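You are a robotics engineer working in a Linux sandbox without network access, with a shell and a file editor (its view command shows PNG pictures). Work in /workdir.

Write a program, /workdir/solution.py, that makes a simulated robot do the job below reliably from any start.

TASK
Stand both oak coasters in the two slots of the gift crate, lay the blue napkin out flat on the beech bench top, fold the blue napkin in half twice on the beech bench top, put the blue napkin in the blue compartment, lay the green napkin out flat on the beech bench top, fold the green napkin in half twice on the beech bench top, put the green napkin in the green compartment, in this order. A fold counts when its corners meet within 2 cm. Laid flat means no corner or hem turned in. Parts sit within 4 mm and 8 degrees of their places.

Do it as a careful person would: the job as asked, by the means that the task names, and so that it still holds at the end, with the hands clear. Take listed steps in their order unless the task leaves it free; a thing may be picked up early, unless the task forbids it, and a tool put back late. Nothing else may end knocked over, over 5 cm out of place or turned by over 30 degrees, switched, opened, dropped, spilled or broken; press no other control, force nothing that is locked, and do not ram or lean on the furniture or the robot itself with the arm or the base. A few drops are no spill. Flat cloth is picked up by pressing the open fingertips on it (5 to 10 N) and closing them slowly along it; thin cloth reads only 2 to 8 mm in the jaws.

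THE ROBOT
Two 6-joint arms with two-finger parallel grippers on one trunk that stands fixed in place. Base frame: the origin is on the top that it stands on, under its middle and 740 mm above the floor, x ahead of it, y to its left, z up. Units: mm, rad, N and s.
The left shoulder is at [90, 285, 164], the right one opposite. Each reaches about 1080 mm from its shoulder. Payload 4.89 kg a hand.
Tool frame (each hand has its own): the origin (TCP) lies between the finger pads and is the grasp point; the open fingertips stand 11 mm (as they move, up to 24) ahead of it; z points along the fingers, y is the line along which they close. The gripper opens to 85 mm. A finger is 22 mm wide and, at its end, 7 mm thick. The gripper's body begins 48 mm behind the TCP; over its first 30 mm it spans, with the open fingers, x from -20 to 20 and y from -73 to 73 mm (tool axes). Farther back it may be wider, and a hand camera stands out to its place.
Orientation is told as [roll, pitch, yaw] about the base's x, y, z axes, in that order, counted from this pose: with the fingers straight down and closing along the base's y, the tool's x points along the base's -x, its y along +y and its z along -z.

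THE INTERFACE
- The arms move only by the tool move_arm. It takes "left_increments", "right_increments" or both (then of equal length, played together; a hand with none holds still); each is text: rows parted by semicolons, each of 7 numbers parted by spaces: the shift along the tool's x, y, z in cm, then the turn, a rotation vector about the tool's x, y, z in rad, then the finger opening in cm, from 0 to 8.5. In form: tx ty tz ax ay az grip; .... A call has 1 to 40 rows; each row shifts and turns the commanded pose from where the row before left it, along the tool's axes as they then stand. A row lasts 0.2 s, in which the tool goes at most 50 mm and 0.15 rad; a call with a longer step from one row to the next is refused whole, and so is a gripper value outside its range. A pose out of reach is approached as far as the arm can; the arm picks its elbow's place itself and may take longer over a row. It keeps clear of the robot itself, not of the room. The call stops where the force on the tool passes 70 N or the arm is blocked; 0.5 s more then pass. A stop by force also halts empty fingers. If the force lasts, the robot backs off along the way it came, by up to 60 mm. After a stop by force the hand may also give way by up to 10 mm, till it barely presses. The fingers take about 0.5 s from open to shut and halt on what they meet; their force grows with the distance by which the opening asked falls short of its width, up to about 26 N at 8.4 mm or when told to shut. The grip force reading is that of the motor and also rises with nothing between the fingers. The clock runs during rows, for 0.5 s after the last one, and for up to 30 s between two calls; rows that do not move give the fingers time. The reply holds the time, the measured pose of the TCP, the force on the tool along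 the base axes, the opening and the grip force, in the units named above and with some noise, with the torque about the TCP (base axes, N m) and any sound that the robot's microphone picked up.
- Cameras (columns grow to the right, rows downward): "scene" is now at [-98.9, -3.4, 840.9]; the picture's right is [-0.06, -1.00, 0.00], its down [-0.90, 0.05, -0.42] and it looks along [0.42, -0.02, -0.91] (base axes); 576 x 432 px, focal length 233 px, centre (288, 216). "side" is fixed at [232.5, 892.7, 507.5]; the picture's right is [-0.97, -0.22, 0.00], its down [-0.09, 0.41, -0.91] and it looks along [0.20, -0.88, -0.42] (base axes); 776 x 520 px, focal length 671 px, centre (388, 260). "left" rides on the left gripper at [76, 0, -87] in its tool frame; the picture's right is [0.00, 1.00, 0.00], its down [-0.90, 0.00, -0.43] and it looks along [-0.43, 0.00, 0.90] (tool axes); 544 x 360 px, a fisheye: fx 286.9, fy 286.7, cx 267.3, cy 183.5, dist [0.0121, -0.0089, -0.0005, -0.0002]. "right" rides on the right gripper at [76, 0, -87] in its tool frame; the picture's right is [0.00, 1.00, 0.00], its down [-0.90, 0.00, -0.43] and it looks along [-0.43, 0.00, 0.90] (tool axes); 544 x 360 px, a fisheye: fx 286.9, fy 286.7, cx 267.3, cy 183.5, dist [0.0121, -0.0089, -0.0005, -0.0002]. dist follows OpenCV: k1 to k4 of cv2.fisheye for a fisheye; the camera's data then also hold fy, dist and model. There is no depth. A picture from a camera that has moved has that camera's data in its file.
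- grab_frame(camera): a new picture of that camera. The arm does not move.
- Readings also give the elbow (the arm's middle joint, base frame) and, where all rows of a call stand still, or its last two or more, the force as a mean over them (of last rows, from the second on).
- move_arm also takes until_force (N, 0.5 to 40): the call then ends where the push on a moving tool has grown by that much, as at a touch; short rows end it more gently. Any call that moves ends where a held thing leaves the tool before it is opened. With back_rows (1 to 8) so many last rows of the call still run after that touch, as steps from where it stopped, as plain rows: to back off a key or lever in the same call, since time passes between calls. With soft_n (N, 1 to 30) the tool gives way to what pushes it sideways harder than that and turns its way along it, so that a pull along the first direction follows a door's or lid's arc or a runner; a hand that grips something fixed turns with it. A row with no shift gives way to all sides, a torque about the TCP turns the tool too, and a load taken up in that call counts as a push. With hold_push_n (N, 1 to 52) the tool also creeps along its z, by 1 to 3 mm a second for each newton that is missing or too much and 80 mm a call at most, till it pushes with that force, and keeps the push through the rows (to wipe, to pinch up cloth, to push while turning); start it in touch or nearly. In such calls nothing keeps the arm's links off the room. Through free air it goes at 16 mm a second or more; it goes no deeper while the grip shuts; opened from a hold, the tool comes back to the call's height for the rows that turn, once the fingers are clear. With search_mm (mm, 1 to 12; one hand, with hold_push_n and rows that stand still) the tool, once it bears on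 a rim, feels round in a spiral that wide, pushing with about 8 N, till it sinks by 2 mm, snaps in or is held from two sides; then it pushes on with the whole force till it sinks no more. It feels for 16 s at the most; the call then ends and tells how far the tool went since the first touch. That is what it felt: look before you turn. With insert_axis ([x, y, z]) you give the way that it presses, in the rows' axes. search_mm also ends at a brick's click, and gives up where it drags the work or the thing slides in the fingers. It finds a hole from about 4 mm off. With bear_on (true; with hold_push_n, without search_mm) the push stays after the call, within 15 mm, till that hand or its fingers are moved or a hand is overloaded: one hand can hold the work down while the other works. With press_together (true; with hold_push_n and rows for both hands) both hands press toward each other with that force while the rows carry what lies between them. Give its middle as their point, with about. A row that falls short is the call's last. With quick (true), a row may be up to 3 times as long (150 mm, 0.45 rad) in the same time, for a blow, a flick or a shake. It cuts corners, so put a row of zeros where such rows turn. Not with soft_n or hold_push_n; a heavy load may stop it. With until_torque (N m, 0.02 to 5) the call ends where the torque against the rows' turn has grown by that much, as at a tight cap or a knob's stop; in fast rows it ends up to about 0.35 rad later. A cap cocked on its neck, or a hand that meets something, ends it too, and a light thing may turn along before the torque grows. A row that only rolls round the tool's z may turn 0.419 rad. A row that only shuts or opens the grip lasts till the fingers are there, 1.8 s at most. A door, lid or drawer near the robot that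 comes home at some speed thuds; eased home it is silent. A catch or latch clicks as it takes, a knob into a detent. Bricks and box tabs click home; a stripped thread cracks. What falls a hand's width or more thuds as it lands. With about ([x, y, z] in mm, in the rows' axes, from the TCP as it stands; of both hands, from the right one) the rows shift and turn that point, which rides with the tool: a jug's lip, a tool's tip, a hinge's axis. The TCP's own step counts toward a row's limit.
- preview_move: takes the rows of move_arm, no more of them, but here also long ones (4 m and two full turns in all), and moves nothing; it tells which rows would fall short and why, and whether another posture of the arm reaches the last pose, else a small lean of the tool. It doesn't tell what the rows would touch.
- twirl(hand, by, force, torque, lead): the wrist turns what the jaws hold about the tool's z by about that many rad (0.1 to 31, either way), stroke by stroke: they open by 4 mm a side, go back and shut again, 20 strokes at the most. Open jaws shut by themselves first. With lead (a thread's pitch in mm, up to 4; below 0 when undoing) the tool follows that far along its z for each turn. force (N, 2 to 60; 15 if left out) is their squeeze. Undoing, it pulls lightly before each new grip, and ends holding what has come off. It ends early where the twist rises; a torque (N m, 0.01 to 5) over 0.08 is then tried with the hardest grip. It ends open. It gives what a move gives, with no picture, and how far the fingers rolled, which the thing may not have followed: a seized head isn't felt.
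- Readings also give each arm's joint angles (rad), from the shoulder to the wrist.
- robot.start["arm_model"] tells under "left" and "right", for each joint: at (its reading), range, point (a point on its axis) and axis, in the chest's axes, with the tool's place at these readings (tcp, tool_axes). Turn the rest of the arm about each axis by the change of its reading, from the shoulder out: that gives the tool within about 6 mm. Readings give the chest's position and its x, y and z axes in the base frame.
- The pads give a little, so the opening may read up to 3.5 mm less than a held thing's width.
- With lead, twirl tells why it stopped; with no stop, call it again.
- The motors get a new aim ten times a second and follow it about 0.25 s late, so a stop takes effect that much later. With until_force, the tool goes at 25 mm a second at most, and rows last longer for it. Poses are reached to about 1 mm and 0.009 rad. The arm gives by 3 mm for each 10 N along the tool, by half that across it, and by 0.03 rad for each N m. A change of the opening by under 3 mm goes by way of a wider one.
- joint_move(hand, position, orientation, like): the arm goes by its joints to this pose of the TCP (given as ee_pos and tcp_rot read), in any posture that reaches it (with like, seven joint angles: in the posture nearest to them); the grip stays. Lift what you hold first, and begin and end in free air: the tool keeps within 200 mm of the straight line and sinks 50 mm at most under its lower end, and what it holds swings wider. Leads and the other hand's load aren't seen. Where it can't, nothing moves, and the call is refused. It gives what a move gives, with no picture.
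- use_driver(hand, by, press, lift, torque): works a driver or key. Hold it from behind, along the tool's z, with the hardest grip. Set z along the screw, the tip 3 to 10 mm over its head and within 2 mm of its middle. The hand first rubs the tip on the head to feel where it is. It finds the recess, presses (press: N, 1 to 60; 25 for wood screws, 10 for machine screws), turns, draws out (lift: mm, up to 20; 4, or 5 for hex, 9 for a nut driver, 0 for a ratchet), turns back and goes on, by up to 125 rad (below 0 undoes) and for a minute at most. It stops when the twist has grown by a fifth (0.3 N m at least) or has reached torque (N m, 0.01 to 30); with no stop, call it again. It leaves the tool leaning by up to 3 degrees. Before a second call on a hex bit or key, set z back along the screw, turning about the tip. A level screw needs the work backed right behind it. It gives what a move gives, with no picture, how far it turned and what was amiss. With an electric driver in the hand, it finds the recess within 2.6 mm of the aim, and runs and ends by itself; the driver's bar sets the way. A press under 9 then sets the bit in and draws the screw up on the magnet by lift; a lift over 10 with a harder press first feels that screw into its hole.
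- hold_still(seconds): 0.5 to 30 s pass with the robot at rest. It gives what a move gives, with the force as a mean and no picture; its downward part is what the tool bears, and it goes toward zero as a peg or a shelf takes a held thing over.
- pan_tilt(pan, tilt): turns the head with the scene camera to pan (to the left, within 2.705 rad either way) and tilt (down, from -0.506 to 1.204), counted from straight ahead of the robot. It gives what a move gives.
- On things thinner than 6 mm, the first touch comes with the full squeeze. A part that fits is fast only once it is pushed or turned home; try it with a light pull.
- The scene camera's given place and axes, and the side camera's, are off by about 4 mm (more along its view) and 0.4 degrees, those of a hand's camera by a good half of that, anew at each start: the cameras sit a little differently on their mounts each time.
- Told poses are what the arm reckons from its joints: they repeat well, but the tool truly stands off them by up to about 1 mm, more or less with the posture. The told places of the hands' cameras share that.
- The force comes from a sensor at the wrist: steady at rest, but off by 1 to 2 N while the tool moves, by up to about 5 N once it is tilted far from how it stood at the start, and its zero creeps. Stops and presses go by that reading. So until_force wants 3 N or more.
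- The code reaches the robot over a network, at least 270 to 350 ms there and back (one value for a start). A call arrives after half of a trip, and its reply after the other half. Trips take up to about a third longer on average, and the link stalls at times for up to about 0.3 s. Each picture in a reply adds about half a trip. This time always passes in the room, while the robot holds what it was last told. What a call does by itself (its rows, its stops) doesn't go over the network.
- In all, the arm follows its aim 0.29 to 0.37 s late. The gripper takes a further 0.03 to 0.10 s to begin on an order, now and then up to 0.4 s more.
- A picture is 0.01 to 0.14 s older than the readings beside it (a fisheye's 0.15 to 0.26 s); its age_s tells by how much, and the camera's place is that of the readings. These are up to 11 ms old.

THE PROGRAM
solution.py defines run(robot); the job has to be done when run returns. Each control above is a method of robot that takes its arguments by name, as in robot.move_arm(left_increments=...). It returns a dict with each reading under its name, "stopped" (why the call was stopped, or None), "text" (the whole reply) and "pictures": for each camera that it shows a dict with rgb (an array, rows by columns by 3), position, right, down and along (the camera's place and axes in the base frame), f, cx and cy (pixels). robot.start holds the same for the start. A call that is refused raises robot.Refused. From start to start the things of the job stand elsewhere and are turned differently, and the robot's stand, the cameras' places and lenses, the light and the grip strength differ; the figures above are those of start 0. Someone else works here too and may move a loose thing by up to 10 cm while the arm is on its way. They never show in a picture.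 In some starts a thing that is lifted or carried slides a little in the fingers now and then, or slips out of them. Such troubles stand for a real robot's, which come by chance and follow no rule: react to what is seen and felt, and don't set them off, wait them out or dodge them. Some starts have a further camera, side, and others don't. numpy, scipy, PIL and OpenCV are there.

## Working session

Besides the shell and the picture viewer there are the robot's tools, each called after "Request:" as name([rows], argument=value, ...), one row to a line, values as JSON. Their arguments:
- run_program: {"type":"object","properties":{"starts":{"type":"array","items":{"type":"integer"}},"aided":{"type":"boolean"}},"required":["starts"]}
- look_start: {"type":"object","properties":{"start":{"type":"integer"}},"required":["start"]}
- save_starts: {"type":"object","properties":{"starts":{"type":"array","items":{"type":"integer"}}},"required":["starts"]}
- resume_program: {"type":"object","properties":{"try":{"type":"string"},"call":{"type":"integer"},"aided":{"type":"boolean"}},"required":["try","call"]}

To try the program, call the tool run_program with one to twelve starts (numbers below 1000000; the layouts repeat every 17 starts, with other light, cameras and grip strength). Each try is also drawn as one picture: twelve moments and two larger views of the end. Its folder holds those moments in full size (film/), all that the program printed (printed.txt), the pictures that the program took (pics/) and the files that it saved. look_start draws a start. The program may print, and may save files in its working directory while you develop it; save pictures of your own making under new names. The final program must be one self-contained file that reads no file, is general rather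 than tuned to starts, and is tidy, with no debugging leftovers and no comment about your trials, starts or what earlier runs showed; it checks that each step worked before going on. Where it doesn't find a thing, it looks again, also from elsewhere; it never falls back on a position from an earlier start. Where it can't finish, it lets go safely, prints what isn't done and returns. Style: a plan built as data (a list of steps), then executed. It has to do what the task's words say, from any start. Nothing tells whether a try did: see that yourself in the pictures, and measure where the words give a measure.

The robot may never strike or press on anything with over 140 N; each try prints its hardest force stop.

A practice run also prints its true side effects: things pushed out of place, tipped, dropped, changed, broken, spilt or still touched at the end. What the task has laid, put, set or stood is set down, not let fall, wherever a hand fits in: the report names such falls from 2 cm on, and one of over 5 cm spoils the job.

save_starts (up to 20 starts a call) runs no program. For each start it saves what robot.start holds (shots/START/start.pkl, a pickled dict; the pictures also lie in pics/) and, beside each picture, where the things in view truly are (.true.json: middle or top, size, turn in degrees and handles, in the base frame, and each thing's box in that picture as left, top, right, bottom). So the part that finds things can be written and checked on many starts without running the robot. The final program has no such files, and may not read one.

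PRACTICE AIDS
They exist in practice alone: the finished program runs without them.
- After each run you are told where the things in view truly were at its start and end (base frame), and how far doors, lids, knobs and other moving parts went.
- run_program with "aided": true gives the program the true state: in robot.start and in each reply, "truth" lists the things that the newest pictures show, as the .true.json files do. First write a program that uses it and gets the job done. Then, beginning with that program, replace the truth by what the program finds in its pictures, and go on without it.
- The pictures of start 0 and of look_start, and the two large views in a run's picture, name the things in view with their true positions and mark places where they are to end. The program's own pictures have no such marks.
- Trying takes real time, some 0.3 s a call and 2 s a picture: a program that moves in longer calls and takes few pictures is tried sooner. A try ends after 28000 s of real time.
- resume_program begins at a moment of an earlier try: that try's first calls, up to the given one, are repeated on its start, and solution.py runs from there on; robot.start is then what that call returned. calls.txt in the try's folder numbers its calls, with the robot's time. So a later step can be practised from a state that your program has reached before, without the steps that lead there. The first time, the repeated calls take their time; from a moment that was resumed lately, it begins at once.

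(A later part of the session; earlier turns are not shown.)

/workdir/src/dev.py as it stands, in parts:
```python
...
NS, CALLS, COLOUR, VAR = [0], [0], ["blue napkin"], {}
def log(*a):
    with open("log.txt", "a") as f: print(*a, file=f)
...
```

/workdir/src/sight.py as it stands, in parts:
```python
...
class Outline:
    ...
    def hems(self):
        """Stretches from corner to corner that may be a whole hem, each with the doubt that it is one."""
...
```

View /workdir/view/a.png

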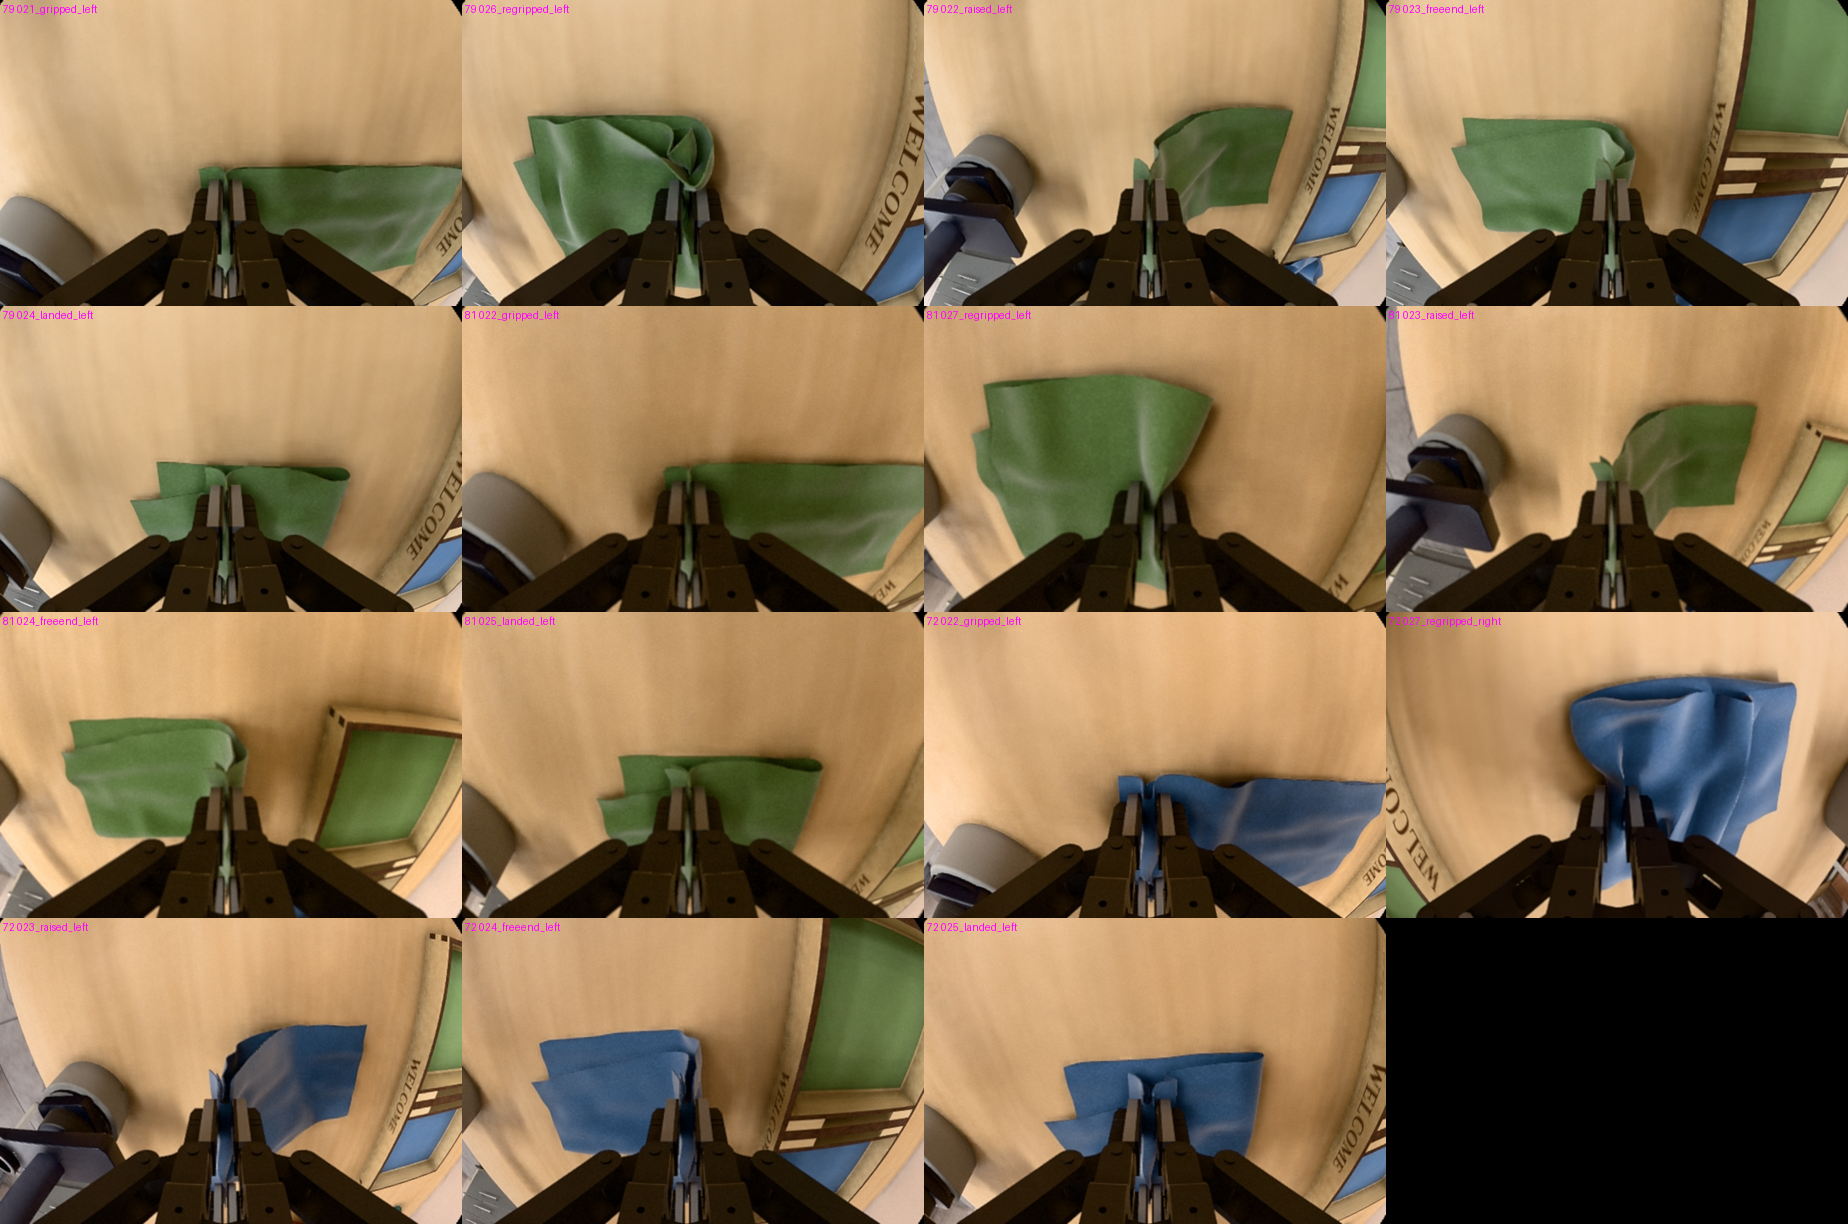

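```bash
cd /workdir && cat > tools/flat.sh <<'EOF'
#!/bin/bash
# flat.sh run starts...: one line a start with the rounds of laying out
r=$1; shift
for s in "$@"; do echo -n "$s $(grep ^VAR runs/${r}_start$s/log.txt | cut -c5-9) "; awk '/^T flat/{f=0} /^VAR/{f=1} f' runs/${r}_start$s/log.txt | grep -E "^(seen|SMOOTH|tip|hems|TROUBLE|DONE|STROKE|ACT fold )" | sed -E 's/quad \[\[.*\]\] sides/sides/; s/ t [0-9.]+ +TRUE \[\(\[\[[-0-9]+,[-0-9]+,([0-9]+)\],\[[-0-9]+,[-0-9]+,([0-9]+)\],\[[-0-9]+,[-0-9]+,([0-9]+)\],\[[-0-9]+,[-0-9]+,([0-9]+)\]\],([0-9.]+),.*/ z\1,\2,\3,\4 o\5/; s/^tip.*/SHAKE/; s/^hems \[\].*//; s/^hems.*/HEM/; s/^STROKE.*dent/STROKE/; s/^TROUBLE (.{12}).*/!\1/; s/seen area [0-9.]+ sides \[[^]]*\] dents//; s/o0\./o/; s/\. */ /g; s/\[ */[/; s/ *\]/]/' | tr '\n' ' ' | tr -s ' ' | cut -c1-600; echo; done
EOF
chmod +x tools/flat.sh; tools/flat.sh 041 72 73 74 75 76 77 78 79 80 81 82 83; python3 tools/lays.py '041_start7[89],041_start8*' green 1,3,4,5 1.4 340 2
```

```text
72 blue   [19 19 19 19] z1,2,9,1 o23 SHAKE [33 12 26 33] z1,1,2,1 o54 HEM [5 5 3 2] z6,7,1,1 o94 SMOOTH [5 5 2 2] z5,5,1,1 o96 DONE napkin 

73 blue   [19 19 20 20] z1,2,9,1 o23 SHAKE [9 7 5 9] z9,1,1,5 o76 HEM [3 8 8 3] z1,1,1,1 o94 SMOOTH [4 4 3 2] z1,1,1,1 o97 DONE napkin 

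74 blue   [18 18 21 21] z1,2,9,1 o23 SHAKE [86 12 5 86] z1,1,1,15 o58 HEM [10 10 0 2] z5,1,1,1 o92 SMOOTH [1 6 6 2] z4,1,1,1 o95 HEM [2 2 6 6] z4,1,4,1 o96 SMOOTH [2 5 5 2] z6,1,4,1 o96 

75 blue   [20 20 19 19] z1,2,9,1 o23 SHAKE [13 13 5 7] z1,1,2,17 o63 HEM [3 4 7 7] z1,3,1,1 o93 SMOOTH [3 6 6 4] z1,1,1,1 o94 HEM [8 4 4 8] z1,4,1,1 o89 SMOOTH [4 6 6 4] z1,1,1,1 o93 DONE napkin 

76 blue   [19 19 20 20] z1,2,9,1 o23 SHAKE [15 15 7 7] z1,1,1,1 o55 HEM [6 6 2 4] z6,1,2,18 o96 SMOOTH [2 2 2 2] z5,1,1,10 o99 DONE napkin 

77 blue   [20 20 19 19] z1,2,9,1 o23 SHAKE [1 1 3 3] z4,1,1,3 o71 HEM [13 6 3 13] z13,1,1,1 o95 SMOOTH [9 6 3 9] z12,1,1,1 o97 STROKE 9 [4 4 3 4] z13,1,1,1 o99 DONE napkin 

78 green  [10 11 27 27] z4,1,52,1 o22 SHAKE [4 4 2 4] z1,1,1,10 o63 HEM [6 13 13 6] z1,1,1,11 o94 SMOOTH [6 15 15 4] z1,1,1,6 o95 STROKE 15 [6 12 12 3] z2,1,1,7 o96 [6 11 11 3] z2,1,1,7 o96 [6 11 11 4] z2,1,1,7 o96 HEM [14 10 10 14] z2,1,1,7 o96 

79 green  [33 33 24 24] z1,1,4,1 o29 SHAKE [25 3 3 25] z1,15,17,17 o72 HEM [1 7 7 5] z1,7,1,15 o92 SMOOTH [7 7 3 4] z1,8,1,10 o95 STROKE 7 [3 3 4 4] z1,9,1,10 o95 DONE napkin 

80 green  [22 22 14 11] z1,20,40,1 o2 SHAKE [4 6 32 32] z1,1,2,1 o62 HEM [4 6 9 9] z2,1,1,5 o87 SMOOTH [5 5 5 5] z3,1,1,4 o93 DONE napkin 

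81 green  [29 29 17 17] z1,2,29,1 o24 SHAKE [21 4 4 21] z7,1,1,13 o84 HEM [4 4 3 4] z6,1,11,11 o78 HEM [7 7 4 3] z6,1,1,3 o85 SMOOTH [3 4 4 3] z5,1,4,1 o97 DONE napkin 

82 green  [25 25 28 28] z1,1,30,1 o21 SHAKE [6 5 13 13] z1,3,1,1 o61 HEM [1 3 8 8] z1,3,1,4 o93 SMOOTH [3 2 5 5] z1,4,1,1 o98 DONE napkin 

83 green  [27 27 7 4] z1,3,51,1 o2 SHAKE [7 5 4 7] z8,1,1,3 o63 HEM [4 2 5 5] z2,1,1,1 o84 SMOOTH [9 9 0 5] z2,1,2,1 o87 STROKE 9 !row 1 steps [9 9 0 5] z2,1,2,1 o87 STROKE 9 !row 1 steps [9 9 1 5] z2,1,2,1 o87 STROKE 9 !row 1 steps [9 9 0 5] z2,1,2,1 o87 HEM [6 6 5 5] z6,1,1,1 o94 

(1936, 726)
```

View /workdir/view/a.png

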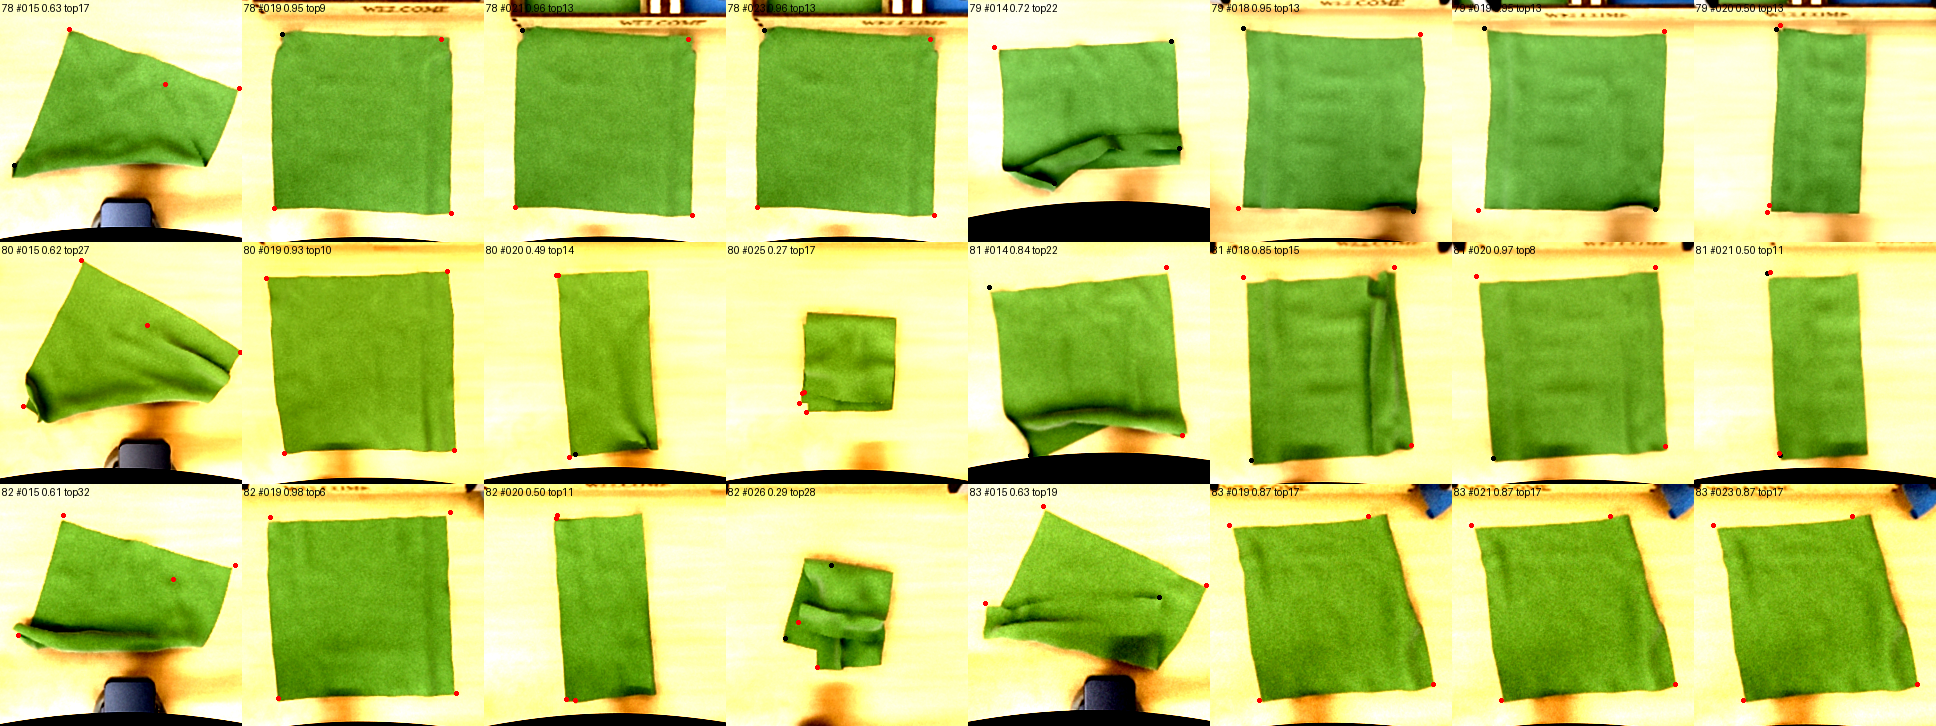

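```bash
cd /workdir; ls; wc -l src/*.py
```

```text
exp
pics
runs
shots
solution.py
src
src_old
start0
tools
view
  117 src/bench.py
  114 src/coasters.py
   51 src/dev.py
    9 src/devrun.py
  168 src/geo.py
   38 src/kin.py
  178 src/motion.py
  562 src/napkin.py
   68 src/plan.py
  220 src/sight.py
 1525 total
```

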